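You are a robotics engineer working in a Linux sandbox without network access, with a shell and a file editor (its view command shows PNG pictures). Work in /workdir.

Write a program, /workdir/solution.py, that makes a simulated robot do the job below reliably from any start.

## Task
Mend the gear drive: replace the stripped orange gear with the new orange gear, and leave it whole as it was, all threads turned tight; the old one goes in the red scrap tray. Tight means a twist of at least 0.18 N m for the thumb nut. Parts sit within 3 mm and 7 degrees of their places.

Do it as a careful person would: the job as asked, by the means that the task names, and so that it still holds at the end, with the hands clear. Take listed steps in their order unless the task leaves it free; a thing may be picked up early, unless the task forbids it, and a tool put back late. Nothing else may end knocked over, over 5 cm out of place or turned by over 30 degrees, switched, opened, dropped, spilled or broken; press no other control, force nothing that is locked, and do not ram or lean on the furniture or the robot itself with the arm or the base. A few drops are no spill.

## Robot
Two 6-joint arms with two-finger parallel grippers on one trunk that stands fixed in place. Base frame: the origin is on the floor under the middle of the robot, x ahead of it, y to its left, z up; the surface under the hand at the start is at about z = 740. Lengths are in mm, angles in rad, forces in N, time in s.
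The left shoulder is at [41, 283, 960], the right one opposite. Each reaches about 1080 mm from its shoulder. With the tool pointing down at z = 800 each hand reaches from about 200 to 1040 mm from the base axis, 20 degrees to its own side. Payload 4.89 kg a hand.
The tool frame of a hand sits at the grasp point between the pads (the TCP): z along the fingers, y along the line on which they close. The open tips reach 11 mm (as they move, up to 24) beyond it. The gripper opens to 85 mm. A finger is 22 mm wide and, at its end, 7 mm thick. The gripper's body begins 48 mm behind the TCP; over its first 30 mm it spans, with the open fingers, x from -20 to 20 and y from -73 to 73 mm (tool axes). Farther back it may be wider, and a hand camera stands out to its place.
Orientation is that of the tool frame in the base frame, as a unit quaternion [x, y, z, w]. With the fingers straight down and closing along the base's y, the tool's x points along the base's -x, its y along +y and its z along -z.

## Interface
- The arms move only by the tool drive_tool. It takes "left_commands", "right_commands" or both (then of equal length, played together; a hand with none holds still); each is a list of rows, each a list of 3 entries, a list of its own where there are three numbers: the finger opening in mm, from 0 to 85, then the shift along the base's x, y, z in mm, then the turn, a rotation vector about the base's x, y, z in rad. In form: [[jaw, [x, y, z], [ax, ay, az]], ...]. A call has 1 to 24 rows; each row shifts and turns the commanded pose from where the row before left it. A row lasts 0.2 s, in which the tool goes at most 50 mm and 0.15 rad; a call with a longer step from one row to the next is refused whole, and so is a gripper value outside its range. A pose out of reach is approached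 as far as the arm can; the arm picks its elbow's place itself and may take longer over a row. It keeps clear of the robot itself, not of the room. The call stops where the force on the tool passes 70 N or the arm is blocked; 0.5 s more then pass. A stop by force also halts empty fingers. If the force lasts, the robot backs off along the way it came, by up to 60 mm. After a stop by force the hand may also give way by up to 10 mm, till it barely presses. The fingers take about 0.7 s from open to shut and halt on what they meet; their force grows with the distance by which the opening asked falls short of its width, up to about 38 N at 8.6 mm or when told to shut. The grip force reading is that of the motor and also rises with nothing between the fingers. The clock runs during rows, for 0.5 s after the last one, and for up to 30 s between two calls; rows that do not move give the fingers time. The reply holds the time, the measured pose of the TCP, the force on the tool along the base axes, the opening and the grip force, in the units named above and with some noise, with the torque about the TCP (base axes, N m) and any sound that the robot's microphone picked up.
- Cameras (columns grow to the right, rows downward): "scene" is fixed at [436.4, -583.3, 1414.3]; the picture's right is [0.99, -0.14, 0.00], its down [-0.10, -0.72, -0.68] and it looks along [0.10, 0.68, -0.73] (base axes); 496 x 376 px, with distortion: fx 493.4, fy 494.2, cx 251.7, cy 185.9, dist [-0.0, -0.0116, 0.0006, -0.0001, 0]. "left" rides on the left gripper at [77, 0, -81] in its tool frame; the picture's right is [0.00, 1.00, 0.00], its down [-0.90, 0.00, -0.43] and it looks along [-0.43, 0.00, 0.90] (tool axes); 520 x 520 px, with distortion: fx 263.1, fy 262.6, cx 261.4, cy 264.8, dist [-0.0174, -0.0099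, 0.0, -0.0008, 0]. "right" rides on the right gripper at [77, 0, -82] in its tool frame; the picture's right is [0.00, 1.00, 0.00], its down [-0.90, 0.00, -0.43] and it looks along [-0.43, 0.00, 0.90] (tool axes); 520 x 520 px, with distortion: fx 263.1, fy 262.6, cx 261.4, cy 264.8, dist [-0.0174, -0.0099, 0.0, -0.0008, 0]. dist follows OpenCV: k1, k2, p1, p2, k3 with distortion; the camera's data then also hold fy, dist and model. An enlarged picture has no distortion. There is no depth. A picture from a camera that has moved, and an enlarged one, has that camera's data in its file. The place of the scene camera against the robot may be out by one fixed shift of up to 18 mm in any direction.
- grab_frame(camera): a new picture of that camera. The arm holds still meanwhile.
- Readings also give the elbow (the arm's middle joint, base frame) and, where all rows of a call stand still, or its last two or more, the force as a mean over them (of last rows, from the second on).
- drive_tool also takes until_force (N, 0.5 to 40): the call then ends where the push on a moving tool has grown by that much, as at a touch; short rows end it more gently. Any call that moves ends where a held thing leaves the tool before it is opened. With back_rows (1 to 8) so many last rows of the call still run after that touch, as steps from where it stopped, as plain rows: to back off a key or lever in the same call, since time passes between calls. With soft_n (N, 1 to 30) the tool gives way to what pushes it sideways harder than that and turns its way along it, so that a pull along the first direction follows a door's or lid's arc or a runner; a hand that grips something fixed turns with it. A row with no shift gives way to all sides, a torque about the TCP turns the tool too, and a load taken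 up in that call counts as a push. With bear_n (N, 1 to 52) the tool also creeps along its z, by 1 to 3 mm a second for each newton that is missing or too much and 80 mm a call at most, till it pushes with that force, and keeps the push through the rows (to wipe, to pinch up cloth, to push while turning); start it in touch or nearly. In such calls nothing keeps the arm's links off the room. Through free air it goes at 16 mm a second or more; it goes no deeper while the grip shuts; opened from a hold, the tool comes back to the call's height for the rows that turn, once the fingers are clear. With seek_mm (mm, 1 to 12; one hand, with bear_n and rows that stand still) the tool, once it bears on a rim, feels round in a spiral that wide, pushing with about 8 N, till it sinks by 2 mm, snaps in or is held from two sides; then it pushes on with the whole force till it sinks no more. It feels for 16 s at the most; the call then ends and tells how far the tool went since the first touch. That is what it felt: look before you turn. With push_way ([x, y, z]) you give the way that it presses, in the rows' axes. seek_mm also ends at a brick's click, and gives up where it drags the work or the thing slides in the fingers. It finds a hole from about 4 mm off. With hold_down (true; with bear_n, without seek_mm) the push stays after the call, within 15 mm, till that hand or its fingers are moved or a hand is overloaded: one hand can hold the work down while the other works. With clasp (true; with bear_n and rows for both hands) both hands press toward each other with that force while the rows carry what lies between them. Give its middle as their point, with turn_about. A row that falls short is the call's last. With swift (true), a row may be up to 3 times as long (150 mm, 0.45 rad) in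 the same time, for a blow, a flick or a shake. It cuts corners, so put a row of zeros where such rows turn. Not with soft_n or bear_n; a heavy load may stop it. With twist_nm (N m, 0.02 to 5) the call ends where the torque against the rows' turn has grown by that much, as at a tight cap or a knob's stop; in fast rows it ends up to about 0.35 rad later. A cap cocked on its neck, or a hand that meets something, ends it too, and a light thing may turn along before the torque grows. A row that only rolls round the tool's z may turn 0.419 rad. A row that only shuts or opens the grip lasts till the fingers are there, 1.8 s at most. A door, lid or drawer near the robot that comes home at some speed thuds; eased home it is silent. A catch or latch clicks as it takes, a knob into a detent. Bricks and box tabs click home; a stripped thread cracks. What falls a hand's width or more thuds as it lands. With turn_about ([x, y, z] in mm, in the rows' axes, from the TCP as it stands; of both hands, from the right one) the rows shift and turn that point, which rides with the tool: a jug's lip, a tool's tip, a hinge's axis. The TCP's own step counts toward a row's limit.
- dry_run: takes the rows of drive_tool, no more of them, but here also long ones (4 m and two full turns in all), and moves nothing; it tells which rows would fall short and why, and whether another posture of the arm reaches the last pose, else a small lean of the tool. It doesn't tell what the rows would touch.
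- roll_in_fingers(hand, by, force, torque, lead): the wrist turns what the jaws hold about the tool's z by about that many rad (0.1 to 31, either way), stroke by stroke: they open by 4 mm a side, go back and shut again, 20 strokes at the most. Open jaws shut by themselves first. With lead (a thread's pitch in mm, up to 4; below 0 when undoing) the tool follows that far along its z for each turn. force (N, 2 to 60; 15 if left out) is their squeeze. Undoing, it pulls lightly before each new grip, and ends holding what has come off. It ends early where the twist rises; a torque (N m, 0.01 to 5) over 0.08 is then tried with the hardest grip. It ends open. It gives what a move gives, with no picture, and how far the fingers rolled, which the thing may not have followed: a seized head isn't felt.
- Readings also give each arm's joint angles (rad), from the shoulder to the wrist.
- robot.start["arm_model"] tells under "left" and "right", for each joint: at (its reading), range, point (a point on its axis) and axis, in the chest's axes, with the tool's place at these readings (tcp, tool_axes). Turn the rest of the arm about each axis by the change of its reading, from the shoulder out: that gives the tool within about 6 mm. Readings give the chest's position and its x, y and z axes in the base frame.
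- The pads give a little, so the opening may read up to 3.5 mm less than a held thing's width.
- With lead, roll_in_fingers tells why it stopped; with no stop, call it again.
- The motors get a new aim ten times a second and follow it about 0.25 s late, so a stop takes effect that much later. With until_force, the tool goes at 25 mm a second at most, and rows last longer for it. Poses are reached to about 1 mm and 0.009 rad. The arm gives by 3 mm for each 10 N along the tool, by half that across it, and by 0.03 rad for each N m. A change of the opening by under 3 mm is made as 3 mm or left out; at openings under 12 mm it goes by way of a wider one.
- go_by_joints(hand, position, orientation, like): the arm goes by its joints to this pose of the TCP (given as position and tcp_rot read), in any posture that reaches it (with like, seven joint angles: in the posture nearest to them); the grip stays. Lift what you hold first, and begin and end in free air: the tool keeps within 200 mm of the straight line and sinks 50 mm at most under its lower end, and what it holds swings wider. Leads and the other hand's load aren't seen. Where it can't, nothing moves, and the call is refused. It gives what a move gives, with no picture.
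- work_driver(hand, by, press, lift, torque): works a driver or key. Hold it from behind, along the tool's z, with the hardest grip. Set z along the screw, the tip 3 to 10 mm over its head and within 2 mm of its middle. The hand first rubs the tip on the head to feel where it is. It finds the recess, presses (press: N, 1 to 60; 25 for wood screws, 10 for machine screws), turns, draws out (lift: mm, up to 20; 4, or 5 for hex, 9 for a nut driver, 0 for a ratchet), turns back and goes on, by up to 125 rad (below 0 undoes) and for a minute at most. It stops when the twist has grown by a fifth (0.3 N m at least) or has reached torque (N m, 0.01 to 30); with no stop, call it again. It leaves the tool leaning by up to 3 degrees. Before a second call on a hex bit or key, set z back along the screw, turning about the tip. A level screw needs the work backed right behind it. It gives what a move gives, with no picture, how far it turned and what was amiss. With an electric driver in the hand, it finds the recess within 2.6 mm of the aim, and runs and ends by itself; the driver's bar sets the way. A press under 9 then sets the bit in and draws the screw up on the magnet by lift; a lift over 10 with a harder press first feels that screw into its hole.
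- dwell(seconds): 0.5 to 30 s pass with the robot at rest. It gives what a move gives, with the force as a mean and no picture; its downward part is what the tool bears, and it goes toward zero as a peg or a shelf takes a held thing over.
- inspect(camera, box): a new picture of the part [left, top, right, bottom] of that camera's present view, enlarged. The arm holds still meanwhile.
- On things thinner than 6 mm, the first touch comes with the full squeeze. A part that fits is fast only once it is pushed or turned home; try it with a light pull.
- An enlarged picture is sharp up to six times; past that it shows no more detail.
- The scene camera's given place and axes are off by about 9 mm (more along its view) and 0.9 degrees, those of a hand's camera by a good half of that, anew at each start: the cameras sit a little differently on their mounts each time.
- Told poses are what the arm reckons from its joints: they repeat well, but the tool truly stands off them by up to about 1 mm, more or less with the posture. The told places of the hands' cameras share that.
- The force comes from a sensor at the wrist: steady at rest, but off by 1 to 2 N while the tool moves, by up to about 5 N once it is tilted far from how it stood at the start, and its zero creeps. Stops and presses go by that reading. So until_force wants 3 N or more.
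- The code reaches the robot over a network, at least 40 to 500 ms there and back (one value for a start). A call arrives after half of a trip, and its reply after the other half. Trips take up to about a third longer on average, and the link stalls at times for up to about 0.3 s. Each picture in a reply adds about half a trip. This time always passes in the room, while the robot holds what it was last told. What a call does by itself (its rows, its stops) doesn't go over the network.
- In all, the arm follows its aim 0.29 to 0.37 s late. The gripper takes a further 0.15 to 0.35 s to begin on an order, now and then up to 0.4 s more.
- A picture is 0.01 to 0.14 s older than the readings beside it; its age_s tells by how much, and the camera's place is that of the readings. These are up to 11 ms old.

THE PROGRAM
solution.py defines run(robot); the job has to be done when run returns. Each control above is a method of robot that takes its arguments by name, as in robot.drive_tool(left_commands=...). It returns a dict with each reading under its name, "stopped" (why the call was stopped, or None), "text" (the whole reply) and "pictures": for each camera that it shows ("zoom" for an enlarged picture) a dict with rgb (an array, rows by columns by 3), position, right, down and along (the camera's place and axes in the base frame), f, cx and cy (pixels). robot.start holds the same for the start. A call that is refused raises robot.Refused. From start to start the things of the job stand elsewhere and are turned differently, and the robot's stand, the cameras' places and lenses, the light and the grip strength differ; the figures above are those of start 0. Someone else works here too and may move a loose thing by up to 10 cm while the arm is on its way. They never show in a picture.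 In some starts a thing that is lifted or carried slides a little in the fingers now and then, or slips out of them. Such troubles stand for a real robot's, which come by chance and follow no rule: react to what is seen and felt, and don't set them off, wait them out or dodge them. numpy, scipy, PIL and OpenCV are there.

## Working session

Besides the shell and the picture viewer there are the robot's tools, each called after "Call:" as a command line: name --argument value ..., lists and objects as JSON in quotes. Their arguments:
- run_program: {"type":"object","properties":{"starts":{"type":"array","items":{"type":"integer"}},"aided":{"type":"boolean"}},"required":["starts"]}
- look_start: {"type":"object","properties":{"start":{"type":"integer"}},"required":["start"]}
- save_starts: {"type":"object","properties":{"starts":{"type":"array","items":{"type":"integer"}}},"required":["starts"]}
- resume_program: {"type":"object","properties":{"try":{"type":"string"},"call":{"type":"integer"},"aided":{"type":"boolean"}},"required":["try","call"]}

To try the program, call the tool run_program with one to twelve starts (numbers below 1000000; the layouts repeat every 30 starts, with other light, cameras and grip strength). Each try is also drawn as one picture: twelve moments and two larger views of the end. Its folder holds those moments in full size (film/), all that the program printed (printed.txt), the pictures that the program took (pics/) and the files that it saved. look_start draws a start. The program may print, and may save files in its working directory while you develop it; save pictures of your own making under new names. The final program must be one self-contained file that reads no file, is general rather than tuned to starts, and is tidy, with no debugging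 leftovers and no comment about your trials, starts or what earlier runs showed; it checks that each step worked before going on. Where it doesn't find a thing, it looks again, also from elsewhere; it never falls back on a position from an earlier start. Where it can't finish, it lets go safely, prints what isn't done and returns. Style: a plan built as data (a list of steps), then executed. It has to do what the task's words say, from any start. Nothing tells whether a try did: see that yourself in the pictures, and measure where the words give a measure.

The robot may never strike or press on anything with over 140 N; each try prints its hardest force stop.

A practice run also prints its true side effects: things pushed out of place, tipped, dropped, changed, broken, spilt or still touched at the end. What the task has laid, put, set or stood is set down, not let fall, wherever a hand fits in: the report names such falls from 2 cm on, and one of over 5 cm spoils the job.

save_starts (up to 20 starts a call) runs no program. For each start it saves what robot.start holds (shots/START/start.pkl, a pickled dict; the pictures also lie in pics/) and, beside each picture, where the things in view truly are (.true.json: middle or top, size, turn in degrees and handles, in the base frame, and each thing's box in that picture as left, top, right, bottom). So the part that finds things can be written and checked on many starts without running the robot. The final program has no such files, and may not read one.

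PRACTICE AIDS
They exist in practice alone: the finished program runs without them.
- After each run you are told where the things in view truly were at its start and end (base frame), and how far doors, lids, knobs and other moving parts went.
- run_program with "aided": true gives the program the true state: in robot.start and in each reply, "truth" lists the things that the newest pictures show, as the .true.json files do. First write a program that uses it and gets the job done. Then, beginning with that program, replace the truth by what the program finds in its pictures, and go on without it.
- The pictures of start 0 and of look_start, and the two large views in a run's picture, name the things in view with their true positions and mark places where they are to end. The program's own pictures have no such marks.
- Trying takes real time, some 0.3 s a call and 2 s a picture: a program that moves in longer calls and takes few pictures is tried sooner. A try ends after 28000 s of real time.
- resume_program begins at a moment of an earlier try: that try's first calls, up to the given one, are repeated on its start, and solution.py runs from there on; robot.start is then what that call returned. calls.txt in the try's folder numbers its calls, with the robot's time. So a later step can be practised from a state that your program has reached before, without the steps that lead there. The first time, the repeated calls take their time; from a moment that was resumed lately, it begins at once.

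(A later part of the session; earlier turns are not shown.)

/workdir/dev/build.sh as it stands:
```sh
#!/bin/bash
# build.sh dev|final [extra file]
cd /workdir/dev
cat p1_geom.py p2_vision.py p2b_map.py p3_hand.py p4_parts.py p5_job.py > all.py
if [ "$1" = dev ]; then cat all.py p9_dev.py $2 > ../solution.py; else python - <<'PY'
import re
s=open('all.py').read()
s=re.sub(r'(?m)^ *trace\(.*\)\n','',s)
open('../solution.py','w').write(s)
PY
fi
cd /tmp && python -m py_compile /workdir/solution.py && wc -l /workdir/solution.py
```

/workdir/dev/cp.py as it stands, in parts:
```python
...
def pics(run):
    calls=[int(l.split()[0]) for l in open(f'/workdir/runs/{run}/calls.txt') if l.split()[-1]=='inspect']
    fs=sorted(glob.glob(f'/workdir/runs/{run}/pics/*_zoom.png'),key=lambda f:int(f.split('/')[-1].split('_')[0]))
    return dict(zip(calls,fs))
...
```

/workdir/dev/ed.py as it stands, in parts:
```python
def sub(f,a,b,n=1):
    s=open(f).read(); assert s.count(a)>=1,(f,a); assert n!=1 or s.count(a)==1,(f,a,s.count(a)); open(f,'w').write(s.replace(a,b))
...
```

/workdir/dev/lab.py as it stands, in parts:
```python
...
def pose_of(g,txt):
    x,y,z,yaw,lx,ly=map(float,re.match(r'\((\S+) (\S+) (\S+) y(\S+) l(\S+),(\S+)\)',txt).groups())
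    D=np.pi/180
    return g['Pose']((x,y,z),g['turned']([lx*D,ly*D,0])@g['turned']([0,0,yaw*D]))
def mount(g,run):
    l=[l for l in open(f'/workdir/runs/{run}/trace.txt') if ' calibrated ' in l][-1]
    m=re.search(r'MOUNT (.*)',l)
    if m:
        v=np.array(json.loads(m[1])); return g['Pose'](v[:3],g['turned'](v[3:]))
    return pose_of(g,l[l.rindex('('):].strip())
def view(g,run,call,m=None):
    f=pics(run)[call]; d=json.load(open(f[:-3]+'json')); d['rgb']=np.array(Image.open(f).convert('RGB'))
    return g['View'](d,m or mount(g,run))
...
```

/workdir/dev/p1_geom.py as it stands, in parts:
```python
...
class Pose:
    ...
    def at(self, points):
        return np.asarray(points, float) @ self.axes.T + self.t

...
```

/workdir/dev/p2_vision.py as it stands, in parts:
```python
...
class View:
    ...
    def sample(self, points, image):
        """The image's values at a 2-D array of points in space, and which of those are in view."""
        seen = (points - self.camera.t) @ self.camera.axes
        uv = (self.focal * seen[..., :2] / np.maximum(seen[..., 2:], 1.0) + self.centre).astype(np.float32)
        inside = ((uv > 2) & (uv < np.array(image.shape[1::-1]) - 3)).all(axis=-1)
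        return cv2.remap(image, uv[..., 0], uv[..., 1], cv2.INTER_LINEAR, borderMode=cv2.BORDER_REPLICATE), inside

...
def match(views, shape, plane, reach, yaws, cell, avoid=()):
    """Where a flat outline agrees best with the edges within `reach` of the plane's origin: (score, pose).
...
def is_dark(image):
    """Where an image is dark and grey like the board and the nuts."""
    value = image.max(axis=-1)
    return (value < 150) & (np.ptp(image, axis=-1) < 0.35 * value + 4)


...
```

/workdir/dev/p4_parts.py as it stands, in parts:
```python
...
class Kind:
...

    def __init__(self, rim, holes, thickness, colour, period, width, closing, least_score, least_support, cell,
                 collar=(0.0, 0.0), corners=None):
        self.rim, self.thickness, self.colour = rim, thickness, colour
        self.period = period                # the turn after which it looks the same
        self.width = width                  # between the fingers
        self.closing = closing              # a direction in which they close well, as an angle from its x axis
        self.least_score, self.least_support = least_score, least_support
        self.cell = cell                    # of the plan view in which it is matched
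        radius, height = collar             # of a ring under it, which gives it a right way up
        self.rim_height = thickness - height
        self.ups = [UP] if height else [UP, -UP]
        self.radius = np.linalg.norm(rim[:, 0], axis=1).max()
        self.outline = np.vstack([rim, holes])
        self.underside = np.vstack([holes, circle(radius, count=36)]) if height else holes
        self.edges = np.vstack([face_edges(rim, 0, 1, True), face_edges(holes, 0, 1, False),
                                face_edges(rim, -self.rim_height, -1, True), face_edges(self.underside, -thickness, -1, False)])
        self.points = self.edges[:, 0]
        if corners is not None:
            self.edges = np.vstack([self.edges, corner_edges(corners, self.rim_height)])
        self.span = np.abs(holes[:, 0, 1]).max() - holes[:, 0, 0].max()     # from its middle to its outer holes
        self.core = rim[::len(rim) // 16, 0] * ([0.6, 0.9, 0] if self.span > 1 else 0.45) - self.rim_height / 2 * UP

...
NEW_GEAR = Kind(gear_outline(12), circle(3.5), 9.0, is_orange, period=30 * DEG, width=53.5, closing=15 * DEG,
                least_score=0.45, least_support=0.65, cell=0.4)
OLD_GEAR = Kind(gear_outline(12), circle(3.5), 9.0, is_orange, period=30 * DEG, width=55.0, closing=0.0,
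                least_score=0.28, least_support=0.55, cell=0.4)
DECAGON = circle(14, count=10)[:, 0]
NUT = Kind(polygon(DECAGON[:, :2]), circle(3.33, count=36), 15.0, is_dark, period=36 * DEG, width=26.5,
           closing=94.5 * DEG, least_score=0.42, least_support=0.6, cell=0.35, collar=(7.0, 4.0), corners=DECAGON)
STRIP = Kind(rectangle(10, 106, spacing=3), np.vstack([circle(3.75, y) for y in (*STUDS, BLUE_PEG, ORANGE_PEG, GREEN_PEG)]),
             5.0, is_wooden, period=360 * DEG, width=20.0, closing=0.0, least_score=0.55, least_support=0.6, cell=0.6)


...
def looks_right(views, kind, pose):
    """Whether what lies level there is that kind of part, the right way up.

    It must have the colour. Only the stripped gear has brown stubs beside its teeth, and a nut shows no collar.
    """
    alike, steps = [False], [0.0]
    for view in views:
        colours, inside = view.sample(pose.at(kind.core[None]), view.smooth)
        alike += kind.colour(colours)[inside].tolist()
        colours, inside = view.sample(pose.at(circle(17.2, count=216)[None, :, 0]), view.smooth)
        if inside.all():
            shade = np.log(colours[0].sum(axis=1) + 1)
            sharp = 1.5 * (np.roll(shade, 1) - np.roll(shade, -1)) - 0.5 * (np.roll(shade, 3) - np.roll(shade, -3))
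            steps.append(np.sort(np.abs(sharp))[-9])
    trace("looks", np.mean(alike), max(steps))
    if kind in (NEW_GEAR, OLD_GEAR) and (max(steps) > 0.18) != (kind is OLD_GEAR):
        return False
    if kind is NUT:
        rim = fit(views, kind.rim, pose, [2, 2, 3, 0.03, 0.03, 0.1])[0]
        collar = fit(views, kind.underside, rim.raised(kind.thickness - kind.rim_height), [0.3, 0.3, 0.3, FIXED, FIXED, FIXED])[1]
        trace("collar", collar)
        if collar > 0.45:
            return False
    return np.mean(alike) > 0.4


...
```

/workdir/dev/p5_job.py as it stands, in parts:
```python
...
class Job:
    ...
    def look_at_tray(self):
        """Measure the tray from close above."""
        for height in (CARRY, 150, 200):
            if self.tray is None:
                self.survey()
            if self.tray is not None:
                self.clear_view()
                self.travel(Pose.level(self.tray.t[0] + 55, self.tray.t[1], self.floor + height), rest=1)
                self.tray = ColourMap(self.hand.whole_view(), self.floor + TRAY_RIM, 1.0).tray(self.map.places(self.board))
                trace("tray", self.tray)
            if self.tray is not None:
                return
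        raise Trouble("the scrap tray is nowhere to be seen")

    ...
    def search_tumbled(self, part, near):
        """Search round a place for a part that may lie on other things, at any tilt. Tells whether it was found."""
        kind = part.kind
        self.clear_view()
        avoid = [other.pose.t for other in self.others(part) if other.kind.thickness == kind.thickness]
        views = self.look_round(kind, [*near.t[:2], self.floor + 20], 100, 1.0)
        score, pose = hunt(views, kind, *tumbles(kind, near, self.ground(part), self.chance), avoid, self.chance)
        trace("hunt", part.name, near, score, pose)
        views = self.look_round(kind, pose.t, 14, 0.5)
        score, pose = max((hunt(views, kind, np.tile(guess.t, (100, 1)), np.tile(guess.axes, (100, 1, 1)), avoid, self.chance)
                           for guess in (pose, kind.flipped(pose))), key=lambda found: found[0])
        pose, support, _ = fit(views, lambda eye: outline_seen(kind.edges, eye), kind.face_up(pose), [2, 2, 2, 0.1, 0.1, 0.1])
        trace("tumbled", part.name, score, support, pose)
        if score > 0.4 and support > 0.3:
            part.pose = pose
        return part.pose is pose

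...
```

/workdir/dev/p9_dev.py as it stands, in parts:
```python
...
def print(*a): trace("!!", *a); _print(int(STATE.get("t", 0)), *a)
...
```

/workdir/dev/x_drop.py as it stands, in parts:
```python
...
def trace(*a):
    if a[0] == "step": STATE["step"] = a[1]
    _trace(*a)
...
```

```bash
cd /workdir/dev; sed -n 401,800p p5_job.py
```

```text
        if not touched or self.hand.pose.t[2] > touch + doubt:
            raise Trouble(f"the {part.name} did not come down on a level place")
        self.release()
        part.pose = part.kind.face_up(part.pose)
        if part.pose.tilt < 40 * DEG:
            part.pose = Pose.level(*part.pose.t[:2], surface + part.kind.thickness, part.pose.yaw)
        self.rise()

    def free_places(self, kind, near, leave_out=None):
        """Places on the board with room for a part and the fingers round it, the nearest first."""
        taken = self.taken.copy()
        if leave_out is not None:
            taken &= ~self.map.covered_by(leave_out.pose.at(kind.points), 9)
        room = self.map.room(self.board & ~taken & (self.ground(leave_out).heights < self.floor + 1))
        places = self.map.places(room > kind.width / 2 + 31)
        along = turned(self.drive.yaw * UP)[:2, 1]
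        for y in np.linspace(-kind.span, kind.span, 9):
            places = places[self.map.read(room, places + y * along) > 30]
        while len(places):
            best = places[np.linalg.norm(places - near[:2], axis=1).argmin()]
            yield best
            places = places[np.linalg.norm(places - best, axis=1) > 30]

    def laying_poses(self, place):
        """Poses of the hand that lay the carried part upright on a place.

        A nut that is upside down is laid on its side if the hand can lean that far, and else as it is.
        """
        kind = self.carried.kind
        lean, left = righting(kind, self.held)
        if left > 105 * DEG:
            lean, left = righting(kind, kind.flipped(self.held))
        lean = Pose(axes=turned(lean))
        length = (lean * self.held).axes[:, 1]
        yaws = self.drive.yaw - np.arctan2(-length[0], length[1]) + np.array([-np.pi, 0, np.pi]) if kind is STRIP \
            else np.array([0.0, self.hand.heading - 1.4, self.hand.heading + 1.4])
        for yaw in sorted(yaws[np.abs(yaws) < 2.2], key=lambda yaw: abs(yaw - 0.1)):
            hand = Pose.level(0, 0, 0, yaw) * lean
            body = (hand * self.held).at(kind.points)
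            yield Pose(np.r_[place - body[:, :2].mean(axis=0), self.floor - body[:, 2].min()], hand.axes)

    def put_on_board(self):
        """Set the carried part down on the nearest free place that the arm reaches."""
        part = self.carried
        ground = self.ground(part)
        for place in self.free_places(part.kind, self.hand.pose.t, part):
            for hand in self.laying_poses(place):
                points = hand.at(hand_points(self.hand.gap, 6))
                points[:, 2] += max(0.0, self.floor - points[:, 2].min())
                if points[:, 2].argmin() < FINGER_POINTS and (points[:, 2] >= ground(points, 4) - 0.1).all() and \
                        self.hand.reaches(hand.raised(-10), self.carry_height):
                    self.taken |= self.map.covered_by([place], 10)
                    self.set_down(hand, self.floor)
                    return
        raise Trouble(f"there is no room on the board for the {part.name}")

    # ---- turning a nut

    def nut_top(self, nut):
        """Look at a nut on its stud, between the fingers, and note its pose. Gives its height above the board."""
        for reach, rises in ((5.0, (0.0, 3.0, -3.0)), (10.0, (0.0, 2.0, -2.0, 4.0, -4.0, 6.0, -6.0))):
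            pose = locate(self.views_of(NUT, nut.pose, reach + 2), NUT, nut.pose, reach, rises)
            if pose is not None:
                nut.pose = pose
                trace("nut", pose, self.hand.gap)
                return pose.t[2] - self.drive.t[2]
        raise Trouble(f"the {nut.name} cannot be made out on its stud")

    def wind_back(self, nut, direction, height, swing=STROKE):
        """With the fingers open round a nut, turn the wrist back for a stroke in a direction, square to the flats."""
        hand = self.hand
        yaw = nearest(nut.pose.yaw + NUT.closing - np.pi / 2, NUT.period, hand.heading - direction * swing / 2)
        hand.drive(hand.grip_row(NUT.width + 12) + hand.roll_rows(yaw - hand.yaw, self.floor + height - hand.pose.t[2]))

    def grip_nut(self, nut):
        self.hand.grip(NUT.width - 16)
        if abs(self.hand.gap - NUT.width) > 3.5:
            raise Trouble(f"the fingers missed the {nut.name}")

    def stroke(self, nut, direction, height, **options):
        """Turn a nut by one stroke, up its stud (1) or down it (-1). Tells whether the twist stopped it."""
        hand = self.hand
        self.wind_back(nut, direction, height)
        self.grip_nut(nut)
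        before = hand.yaw
        stopped = hand.play(hand.roll_rows(direction * STROKE, direction * PITCH * STROKE / (2 * np.pi)), **options)
        nut.pose = nut.pose.nudged([0, 0, PITCH * (hand.yaw - before) / (2 * np.pi), 0, 0, hand.yaw - before])
        return bool(stopped)

    def straddle(self, nut, height):
        """Bring the open fingers down round a nut on its stud."""
        hand = self.hand
        if hand.pose.t[2] > self.floor + height + 12 and not self.look_closely(nut, nut.pose, 12.0, (0.0, 3.0, -3.0, 6.0, -6.0)):
            raise Trouble(f"the {nut.name} is not on its stud")
        hand.grip(NUT.width + 15)
        over = Pose.level(*nut.pose.t[:2], self.floor + height, hand.yaw)
        hand.move(over.at_height(hand.pose.t[2]))
        self.lower(hand.pose.t[2] - over.t[2])
        hand.settle(over)

    # ---- the steps of the plan

    def clear_left_hand(self):
        shift = LEFT_HAND_REST - self.robot.dwell(seconds=0.5)["left_position"]
        rows = [[OPEN, [0, 0, shift[2] / 4], STILL]] * 4 + [[OPEN, [shift[0] / 18, shift[1] / 18, 0], STILL]] * 18
        if np.linalg.norm(self.robot.drive_tool(left_commands=rows)["left_position"] - LEFT_HAND_REST) > 30:
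            raise Trouble("the left hand did not get there")
        self.hand.move(self.hand.pose.at_height(self.floor + OVERVIEW))

    def find_roughly(self, name):
        """Find a part while the camera's mounting error is still unknown."""
        self.find(self.parts[name], rises=np.arange(-15, 16, 3.0))

    def feel_board(self, name):
        """Touch the board beside a part to learn its height."""
        hand = self.hand
        hand.jaw = 30.0
        for place in self.free_places(NUT, self.parts[name].pose.t):
            pose = Pose.level(*place, self.floor + tip_reach(hand.jaw))
            if hand.reaches(pose.raised(-15), self.carry_height):
                self.travel(pose, rest=1)
                colours = ColourMap(hand.whole_view(), self.floor, 2.0)
                if colours.read(colours.coloured(0, 181), pose.at(lattice(range(-20, 21, 2), range(-30, 31, 2), 0))).mean() > 0.02:
                    break
                self.lower(hand.pose.t[2] - pose.t[2] - 12)
                if hand.feel(-24, GENTLE, force=4) and abs(hand.pose.t[2] - pose.t[2]) < 7:
                    self.floor = hand.pose.t[2] - tip_reach(hand.gap) + 0.2
                    trace("floor", self.floor)
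                    self.rise()
                    return
                break
        self.survey()
        raise Trouble("the bare board was not felt")

    def calibrate(self, name):
        """Work out how the camera truly sits on the hand from several views of one part."""
        part = self.parts[name]
        self.hand.mount_error = Pose()
        self.find_roughly(name)
        guess = Pose.level(*part.pose.t[:2], self.floor + part.kind.thickness, part.pose.yaw)
        views, rows, gaps = [], [], []
        for x, y, z, yaw in CALIBRATION_VIEWS:
            self.travel(Pose.level(guess.t[0] + x, guess.t[1] + y, self.floor + z, yaw), rest=3)
            view = self.hand.zoom(guess.t, 48)
            seen = locate([view], part.kind, guess, 24.0, np.arange(-15, 16, 3.0), 3 * DEG)
            if seen is None:
                raise Trouble(f"the {name} is no longer where it was")
            ray, axes = seen.t - view.camera.t, view.told.axes
            across = np.eye(3) - np.outer(unit(ray), unit(ray))
            views.append(view)
            rows.append(np.hstack([across[:, :2], -across @ axes, -np.cross(ray, across) @ axes]))
            gaps.append(across @ (seen.t - guess.t))
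        rows.append(np.diag(0.3 / np.array([50, 50, 5, 5, 5, 0.01, 0.01, 0.01])))
        rough = np.linalg.lstsq(np.vstack(rows), np.concatenate(gaps + [np.zeros(8)]), rcond=None)[0]
        pose, support, error = fit(views, part.kind.outline, guess.nudged(np.r_[rough[:2], 0, 0, 0, 0]),
                                   [5, 5, FIXED, FIXED, FIXED, 0.1], (2, 1.5, 1, 0.7, 0.5, 0.5), Pose().nudged(rough[2:]))
        trace("calibrated", pose, support, "MOUNT", json.dumps([*error.t, *Rotation.from_matrix(error.axes).as_rotvec()]))
        if support < 0.7:
            raise Trouble(f"the views of the {name} do not agree")
        part.pose, self.hand.mount_error = pose, error

    def study_drive(self, *names):
        """Measure the drive and note that the named parts are on it."""
        self.drive = None
        self.survey()
        for _ in range(2):
            for part in map(self.parts.get, names):
                part.pose = self.drive * Pose((0, part.along, part.home_top))
            self.look_at_drive()

    def unscrew(self, name):
        """Turn a nut until it sits loose on its stud."""
        nut = self.parts[name]
        grip_height = TIGHT_NUT_TOP + 11.5
        self.straddle(nut, grip_height)
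        spare = 3
        for count in range(16):
            if self.stroke(nut, 1, grip_height + min(0.7 * count, 5.0)):
                raise Trouble(f"the {name} does not turn")
            if self.nut_top(nut) > LOOSE_NUT_TOP - 0.8:
                if spare == 0:
                    break
                spare -= 1
        else:
            raise Trouble(f"the {name} does not come up")
        self.hand.grip(NUT.width + 15)
        self.nut_top(nut)
        self.rise()

    def lay_aside(self, name):
        """Move a part from the drive to the board."""
        part = self.parts[name]
        if self.carried is None:
            self.survey()
        for _ in range(6):
            if self.carried is None:
                self.find(part)
                if part.pose.tilt < LEVEL and part.pose.t[2] < self.floor + part.kind.thickness + 2:
                    return
                self.pick_up(part)
            self.put_on_board()
        raise Trouble(f"the {name} does not come to lie on the board")

    def scrap(self, name):
        """Lay a part in the middle of the tray."""
        part = self.parts[name]
        try:
            self.take(part)
        except Trouble:
            if self.carried is not None or not self.in_tray(part):
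                raise
            self.recover()
        else:
            self.look_at_tray()
            hand = Pose.level(0, 0, 0, nearest(self.tray.yaw + np.pi / 2, np.pi, 0.1))
            goal = Pose.level(*self.tray.t[:2], self.floor + TRAY_FLOOR + part.kind.thickness, (hand * self.held).yaw)
            self.set_down(goal * self.held.inverse(), self.floor + TRAY_FLOOR)
        self.check_scrapped(name)

    def check_scrapped(self, name):
        part = self.parts[name]
        self.find(part)
        self.look_at_tray()
        if not self.in_tray(part):
            raise Trouble(f"the {name} is not in the tray")

    def seat(self, part, top):
        """A part's pose on its peg or studs, with its top at a height above the board."""
        return self.drive * Pose.level(0, part.along, top, self.mesh_yaw if part.kind is NEW_GEAR else 0.0)

    def put_on(self, name):
        """Put a part on its peg or studs. It is let go only once it is seen to be right down."""
        part, hand = self.parts[name], self.hand
        kind = part.kind
        entry = (PEG_TOP if kind is NEW_GEAR else STUD_TOP) - (part.rest_top - kind.thickness)
        self.take(part)
        for x, y, turn in SEATING_OFFSETS:
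            self.look_at_drive()
            seat = self.seat(part, part.rest_top).nudged([x, y, 0, 0, 0, turn * (kind is NEW_GEAR)])
            target = self.hand_for(seat, 0.0 if kind is NUT else self.drive.yaw + np.pi / 2)
            self.travel(target)
            self.lower(hand.pose.t[2] - target.t[2] - entry - 7)
            if not self.look_in_hand():
                break
            target = self.hand_for(seat, hand.yaw)
            hand.settle(target.raised(entry + 2.5), kind.span)
            trace("settled", hand.pose, target)
            hand.feel(-entry - 6, 2)
            if not self.look_in_hand():
                break
            proud = (hand.pose * self.held).t[2] - seat.t[2]
            trace("proud", name, proud, hand.pose, target)
            if abs(proud) < 1.3:
                self.release()
                if kind is not NUT:
                    self.check_fitted(name)
                return
            hand.feel(entry + 4 - proud, 4, force=8)
        self.put_on_board()
        raise Trouble(f"the {name} does not go on as it is held")

    def screw_down(self, name):
        """Run a nut down its stud until it is snug on the strip."""
        nut = self.parts[name]
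        grip_height = TIGHT_NUT_TOP + 12.5
        self.straddle(nut, grip_height + 2)
        top, stalls = self.nut_top(nut), 0
        for _ in range(20):
            stopped = self.stroke(nut, -1, max(grip_height, top + 9), twist_nm=SNUG)
            top = self.nut_top(nut)
            if stopped and top < TIGHT_NUT_TOP + 1.0:
                return
            stalls = stalls + 1 if stopped else 0
            if stalls == 2:
                self.stroke(nut, 1, max(grip_height, top + 9))
                stalls = 0
        raise Trouble(f"the {name} does not go down")

    def tighten(self, name):
        """Turn a nut in small steps until it withstands a steady twist; the fingers take a fresh grip now and then."""
        nut, hand = self.parts[name], self.hand
        if hand.pose.t[2] > self.floor + TIGHT_NUT_TOP + 25:
            self.straddle(nut, TIGHT_NUT_TOP + 12)
        for wanted, steps in TIGHTENING:
            hand.grip(NUT.width + 12)
            self.nut_top(nut)
            self.wind_back(nut, -1, TIGHT_NUT_TOP + 12, swing=1.0)
            zero = hand.steady_twist()
            self.grip_nut(nut)
            for _ in range(steps):
                hand.drive(hand.roll_rows(-0.07))
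                twist = hand.steady_twist() - zero
                trace("proof", twist, zero, hand.gap, hand.yaw / DEG, STATE.get("grip"))
                if twist > wanted and self.nut_top(nut) < TIGHT_NUT_TOP + 1.0:
                    hand.grip(NUT.width + 15)
                    self.rise()
                    return
        raise Trouble(f"the {name} does not get tight")

    def check_fitted(self, *names):
        """See that parts are in their places on the drive."""
        views = self.look_at_drive()
        for part in map(self.parts.get, names):
            home = self.seat(part, part.home_top)
            pose = locate(views, part.kind, home, 5.0, spread=2 * DEG if part.kind is STRIP else np.inf)
            trace("fitted", part.name, pose and home.inverse() * pose)
            if pose is None or np.linalg.norm(pose.t - home.t) > 2.5 or pose.tilt > LEVEL or \
                    (part.kind is STRIP and abs((home.inverse() * pose).yaw) > 3 * DEG):
                raise Trouble(f"the {part.name} is not in its place")
            part.pose = pose

    def withdraw(self):
        self.clear_view()
        self.travel(Pose.level(self.hand.pose.t[0] - 60, self.hand.pose.t[1], self.floor + OVERVIEW))

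    # ---- when something goes wrong

    def recover(self):
        """Get the hand clear after a trouble, keeping hold of what it still has."""
        hand = self.hand
        try:
            hand.read(self.robot.dwell(seconds=0.5))
            self.check_hold()
        except Trouble:
            pass
        if self.carried is None and hand.gap > 3:
            hand.play(hand.grip_row(min(OPEN, max(hand.jaw, hand.gap + 10 * (hand.jaw < hand.gap - 2)))))
        if hand.pose.t[2] < self.carry_height - 3:
            hand.feel(self.carry_height - hand.pose.t[2], 5, force=10)

    def give_up(self):
        """Put down what is held, and clear the hand."""
        for action in (self.put_on_board, self.put_on_board, self.put_down_here):
            if self.carried is not None:
                try:
                    action()
                except (Trouble, self.robot.Refused):
                    self.recover()
        try:
            self.withdraw()
        except (Trouble, self.robot.Refused) as trouble:
            print(f"The hand is not clear: {trouble}")

    def put_down_here(self):
        self.hand.feel(TABLE_TOP - self.hand.pose.t[2], 2)
        self.release()


# Each step: what it is for, the method that does it, and the parts it is about.
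PLAN = [
    ("move the left hand out of the way", Job.clear_left_hand, ()),
    ("find the new gear", Job.find_roughly, ("new gear",)),
    ("feel the height of the board", Job.feel_board, ("new gear",)),
    ("calibrate the hand's camera", Job.calibrate, ("new gear",)),
    ("measure the drive", Job.study_drive, ("first nut", "second nut", "strip", "old gear")),
    ("unscrew the first nut", Job.unscrew, ("first nut",)),
    ("lay the first nut aside", Job.lay_aside, ("first nut",)),
    ("unscrew the second nut", Job.unscrew, ("second nut",)),
    ("lay the second nut aside", Job.lay_aside, ("second nut",)),
    ("lay the strip aside", Job.lay_aside, ("strip",)),
    ("put the stripped gear in the scrap tray", Job.scrap, ("old gear",)),
    ("put the new gear on its peg", Job.put_on, ("new gear",)),
    ("put the strip back", Job.put_on, ("strip",)),
    ("put the second nut on its stud", Job.put_on, ("second nut",)),
    ("screw the second nut down", Job.screw_down, ("second nut",)),
    ("tighten the second nut", Job.tighten, ("second nut",)),
    ("put the first nut on its stud", Job.put_on, ("first nut",)),
    ("screw the first nut down", Job.screw_down, ("first nut",)),
    ("tighten the first nut", Job.tighten, ("first nut",)),
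    ("check that the drive is whole", Job.check_fitted, ("strip", "first nut", "second nut")),
    ("check that the stripped gear lies in the tray", Job.check_scrapped, ("old gear",)),
    ("draw the hand clear", Job.withdraw, ()),
]
ATTEMPTS = 8


def run(robot):
    job = Job(robot)
    for number, (purpose, action, names) in enumerate(PLAN):
        for _ in range(ATTEMPTS):
            try:
                trace("step", purpose)
                action(job, *names)
                break
            except (Trouble, robot.Refused) as trouble:
                print(f"Trouble while trying to {purpose}: {trouble}")
                job.recover()
        else:
            job.give_up()
            print("Not done: " + "; ".join(step[0] for step in PLAN[number:]))
            return
    print("The drive is mended and the stripped gear lies in the scrap tray.")
```

```bash
cd /workdir/dev; cat u5.py; cat ed.py; cat u4.py; cat tr.sh; ls ../runs | tr '\n' ' '
```

```text
from u2 import *
import glob
out=[]; g['trace']=lambda *a: out.append(a)
for run in sorted(glob.glob('/workdir/runs/019_*'))+['x/017_start30','x/017_start38']:
    run=run.split('/')[-1]; P=pics(run); m=mount(g,run); row=[]
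    for l in open(f'/workdir/runs/{run}/trace.txt'):
        k=re.match(r'(\d+) \d+ locate nut (\S+) (\S+) (\(.*\))',l)
        if k and float(k[3])>.5 and int(k[1]) in P:
            out.clear(); looks_right([view(g,run,int(k[1]),m)],NUT,pose_of(g,k[4])); row.append((round(float(out[-1][1]),2),int(k[1]),float(k[2]),round(float(out[0][1]),2)))
    print(run,len(row),sorted(row)[-7:], min(r[3] for r in row))
def sub(f,a,b,n=1):
    s=open(f).read(); assert s.count(a)>=1,(f,a); assert n!=1 or s.count(a)==1,(f,a,s.count(a)); open(f,'w').write(s.replace(a,b))
def block(f,a,b,new):
    s=open(f).read(); i=s.index(a); j=s.index(b,i) if b else len(s); open(f,'w').write(s[:i]+new+s[j:])
from u2 import *
import sys
def tours(run):
    L=open(f'/workdir/runs/{run}/trace.txt').read().split('\n'); floor=drive=None; true={}
    for l in L:
        w=l.split()
        if len(w)<4: continue
        if w[2]=='floor': floor=float(w[3])
        if w[2]=='drive' and w[3][0]=='(': drive=pose_of(g,l[l.index('('):])
        if w[2]=='survey': sv=int(w[0]); tray=l[l.index('tray')+5:]
        if w[2]=='TRUE': true[w[4]]=' '.join(w[3:])
        if w[2] in('hunt','tumbled'):
            yield w[2],int(w[0]),' '.join(w[3:5]),l,floor,drive,sv,tray,true
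def kind_of(name): return STRIP if 'strip' in name else NUT if 'nut' in name else OLD_GEAR if 'old' in name else NEW_GEAR
def ground_of(run,floor,drive,sv,tray,m):
    cm=ColourMap(view(g,run,sv,m),floor,2.0); board,taken=cm.board(); G=Ground(cm,board,floor)
    for b in drive_blocks(): G.add_block(drive.at(b))
    if tray[0]=='(':
        t=pose_of(g,tray); inner,outer=(cm.covered_by(t.at(rectangle(*TRAY_HALF+e)[:,0])) for e in (-7,2))
        G.add(outer,floor+4); G.add(outer&~inner,floor+24)
    return G
if __name__=='__main__':
  ims=[]
  for a in sys.argv[1:]:
    run,cs=a.split(':')[:2]; cs=[int(c) for c in cs.split(',')]; m=mount(g,run); other=a.split(':')[2:]
    for what,n,name,l,floor,drive,sv,tray,true in tours(run):
        if n not in cs: continue
        kind=kind_of(other[0] if other else name); views=[view(g,run,c,m) for c in (n-6,n-4,n-2,n)]; chance=np.random.default_rng(0)
        G=ground_of(run,floor,drive,sv,tray,m)
        if 'nut' in name: G.add_block(drive.at(STRIP.points+[0,0,47]))
        near=pose_of(g,l[l.index('('):]); t=time.time()
        if what=='hunt': score,pose=hunt(views,kind,*tumbles(kind,near,G,chance),[],chance)
        else: score,pose=max((hunt(views,kind,np.tile(q.t,(100,1)),np.tile(q.axes,(100,1,1)),[],chance) for q in (near,kind.flipped(near))),key=lambda f:f[0])
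        pose,support,_=fit(views,lambda eye:outline_seen(kind.edges,eye),kind.face_up(pose),[2,2,2,.1,.1,.1])
        print(run,what,n,name,other,'%.2f %.2f'%(score,support),fmt(pose),'tilt %.0f'%(np.arccos(pose.axes[2,2])/DEG),'%.0fs'%(time.time()-t),flush=True)
        ims.append(cv2.resize(draw(views[0],kind,pose),(400,400)))
  save(ims,4)
#!/bin/bash
# tr.sh run from to : compact trace
awk -v a=$2 -v b=$3 '$1>=a && $1<=b' /workdir/runs/$1/trace.txt | grep -v -E "^[0-9]+ [0-9]+ (drive gear|nut |survey)" | sed 's/the force on the tool changed by as much as/force/; s/Trouble while trying to/T:/; s/   TRUE/TRUE/' | cut -c1-${4:-170}
003_start0 004_start0 005_start0 006_start0 007_start0 008_start0 009_start0 010_start0 011_start1 011_start23 011_start4 012_start1 013_start12 013_start17 013_start23 013_start4 014_start12 015_start12 016_start31 016_start34 017_start30 017_start32 017_start33 017_start35 017_start36 017_start37 017_start38 017_start39 017_start42 017_start50 018_start36 018_start42 019_start60 019_start61 019_start62 019_start63 019_start64 019_start65 019_start66 019_start67 
```

```bash
cd /workdir/dev; cat u2.py lab.py | head -80; cat > u6.py <<'E'
from u2 import *
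import glob
for run in sorted(glob.glob('/workdir/runs/019_*'))+sorted(glob.glob('/workdir/runs/017_*')):
    run=run.split('/')[-1]; P=pics(run); m=mount(g,run); row=[]
    for l in open(f'/workdir/runs/{run}/trace.txt'):
        k=re.match(r'(\d+) \d+ locate nut (\S+) (\S+) (\(.*\))',l)
        if k and float(k[3])>.7 and int(k[1]) in P:
            v=view(g,run,int(k[1]),m); p=pose_of(g,k[4])
            c,i=v.sample(p.at(NUT.core[None]),v.smooth); c=np.median(c[i],axis=0); row.append(c)
    row=np.array(row)
    if len(row): print(run,len(row),row[row.max(axis=1).argmax()].round(),row[row.max(axis=1).argmin()].round(), 'max sat %.2f'%(np.ptp(row,axis=1)/row.max(axis=1)).max())
E
python u6.py
```

```text
from lab import *
g=load('p1_geom.py','p2_vision.py','p2b_map.py','p3_hand.py','p4_parts.py'); globals().update({k:v for k,v in g.items() if k[0]!='_'})
def fmt(x): return "(%.1f %.1f %.1f y%.1f l%.1f,%.1f)" % (*x.t, x.yaw / DEG, *(x.lean[:2] / DEG))
def draw(v,kind,pose):
    im=v.rgb.clip(0,255).astype(np.uint8).copy()
    e=outline_seen(kind.edges,pose.inverse().at(v.camera.t)); s=v.camera.inverse().at(pose.at(e[:,0]))
    for u in v.focal*s[:,:2]/s[:,2:]+v.centre: cv2.circle(im,(int(round(u[0])),int(round(u[1]))),1,(255,0,255),-1)
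    return im
if __name__=='__main__':
    run='017_start33'; floor=747.4
    drive=Pose.level(489.8,-9.6,floor,0.3*DEG)
    cm=ColourMap(view(g,run,343),floor,2.0); board,taken=cm.board()
    G=Ground(cm,board,floor)
    for b in drive_blocks(): G.add_block(drive.at(b))
    G.add_block(drive.at(NEW_GEAR.points+[0,ORANGE_PEG,GEAR_TOP]))
    P=pics(run); print([c for c in P if 380<c<395])
    views=[view(g,run,c) for c in (354,355,357,358,360,361,374,375)]
    chance=np.random.default_rng(0)
    t=time.time(); places,axes=tumbles(STRIP,Pose.level(490,-10,750),G,chance); print(time.time()-t)
    score,pose=hunt(views,STRIP,places,axes,chance); print(time.time()-t,score,fmt(pose))
    pose,support,_=fit(views,lambda eye:outline_seen(STRIP.edges,eye),pose,[2,2,2,.1,.1,.1]); print(support,fmt(pose))
    pose=STRIP.face_up(pose)
    t=time.time(); gs=grasps(STRIP,pose,G); print(time.time()-t,len(gs))
    for h,w,o in gs[:5]: print(fmt(h),w,o)
    save([draw(v,STRIP,pose) for v in views[:3]],3)
import re,json,glob,numpy as np,cv2,time
from PIL import Image
from cp import pics
def load(*parts):
    g={'trace':lambda *a:None}
    exec(''.join(open(f'/workdir/dev/{p}').read() for p in parts),g)
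    return g
def pose_of(g,txt):
    x,y,z,yaw,lx,ly=map(float,re.match(r'\((\S+) (\S+) (\S+) y(\S+) l(\S+),(\S+)\)',txt).groups())
    D=np.pi/180
    return g['Pose']((x,y,z),g['turned']([lx*D,ly*D,0])@g['turned']([0,0,yaw*D]))
def mount(g,run):
    l=[l for l in open(f'/workdir/runs/{run}/trace.txt') if ' calibrated ' in l][-1]
    m=re.search(r'MOUNT (.*)',l)
    if m:
        v=np.array(json.loads(m[1])); return g['Pose'](v[:3],g['turned'](v[3:]))
    return pose_of(g,l[l.rindex('('):].strip())
def view(g,run,call,m=None):
    f=pics(run)[call]; d=json.load(open(f[:-3]+'json')); d['rgb']=np.array(Image.open(f).convert('RGB'))
    return g['View'](d,m or mount(g,run))
def save(ims,ncol,out='/workdir/dev/t.png'):
    h=max(i.shape[0] for i in ims); w=max(i.shape[1] for i in ims)
    ims=[np.pad(np.clip(i,0,255).astype(np.uint8),((0,h-i.shape[0]),(0,w-i.shape[1]),(0,0))) for i in ims]
    while len(ims)%ncol: ims.append(np.zeros_like(ims[0]))
    Image.fromarray(np.vstack([np.hstack(ims[i:i+ncol]) for i in range(0,len(ims),ncol)])).save(out)
019_start60 29 [115. 105.  96.] [65. 59. 52.] max sat 0.20
019_start61 26 [81. 73. 69.] [50. 44. 40.] max sat 0.21
019_start62 28 [135. 122. 108.] [61. 54. 46.] max sat 0.24
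019_start63 31 [99. 94. 86.] [38. 36. 33.] max sat 0.16
019_start64 26 [97. 89. 80.] [55. 49. 43.] max sat 0.22
019_start65 60 [nan nan nan] [nan nan nan] max sat nan
019_start66 30 [132. 126. 115.] [48. 43. 35.] max sat 0.30
019_start67 29 [90. 83. 74.] [43. 37. 30.] max sat 0.29
017_start30 64 [nan nan nan] [nan nan nan] max sat nan
017_start32 66 [nan nan nan] [nan nan nan] max sat nan
017_start33 34 [100.  94.  87.] [33. 29. 23.] max sat 0.32
017_start35 66 [nan nan nan] [nan nan nan] max sat nan
017_start36 34 [100.  90.  82.] [30. 25. 19.] max sat 0.38
017_start37 32 [111. 100.  91.] [45. 40. 35.] max sat 0.22
017_start38 33 [121. 112. 102.] [41. 37. 29.] max sat 0.30
017_start39 33 [121. 108.  96.] [37. 32. 25.] max sat 0.34
017_start42 66 [nan nan nan] [nan nan nan] max sat nan
017_start50 64 [nan nan nan] [nan nan nan] max sat nan
numpy/_core/fromnumeric.py:3860: RuntimeWarning: Mean of empty slice.
  return _methods._mean(a, axis=axis, dtype=dtype,
numpy/_core/_methods.py:136: RuntimeWarning: invalid value encountered in divide
  ret = um.true_divide(
```

```bash
cd /workdir/dev; python - <<'E'
from ed import *
sub('p2_vision.py','(value < 150) & (np.ptp(image, axis=-1) < 0.35 * value + 4)','(value < 170) & (np.ptp(image, axis=-1) < 0.35 * value + 5)')
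sub('p4_parts.py','collar > 0.45','collar > 0.68')
sub('p4_parts.py','''least_score, least_support, cell,
                 collar''','''least_score, least_support, least_hunt,
                 cell, collar''')
sub('p4_parts.py','''        self.least_score, self.least_support = least_score, least_support
''','''        self.least_score, self.least_support = least_score, least_support       # for match and fit
        self.least_hunt = least_hunt        # the least score of a hunt
''')
sub('p4_parts.py','least_support=0.65, cell','least_support=0.65, least_hunt=0.2, cell')
sub('p4_parts.py','least_support=0.55, cell','least_support=0.55, least_hunt=0.2, cell')
sub('p4_parts.py','least_score=0.42, least_support=0.6, cell=0.35, collar','least_score=0.42, least_support=0.6, least_hunt=0.52, cell=0.35,\n           collar')
sub('p4_parts.py','least_score=0.55, least_support=0.6, cell=0.6)','least_score=0.55, least_support=0.6,\n             least_hunt=0.52, cell=0.6)')
sub('p5_job.py','if score > 0.4 and support > 0.3:','if score > kind.least_hunt:')
sub('p5_job.py','''        if self.tray is None:
            return False
        corners''','''        if self.tray is None or part.pose is None:
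            return False
        corners''')
E
./build.sh dev x_drop.py
```

```text
1686 /workdir/solution.py
```

```bash
cd /workdir/dev; ./build.sh dev
```

```text
1641 /workdir/solution.py
```

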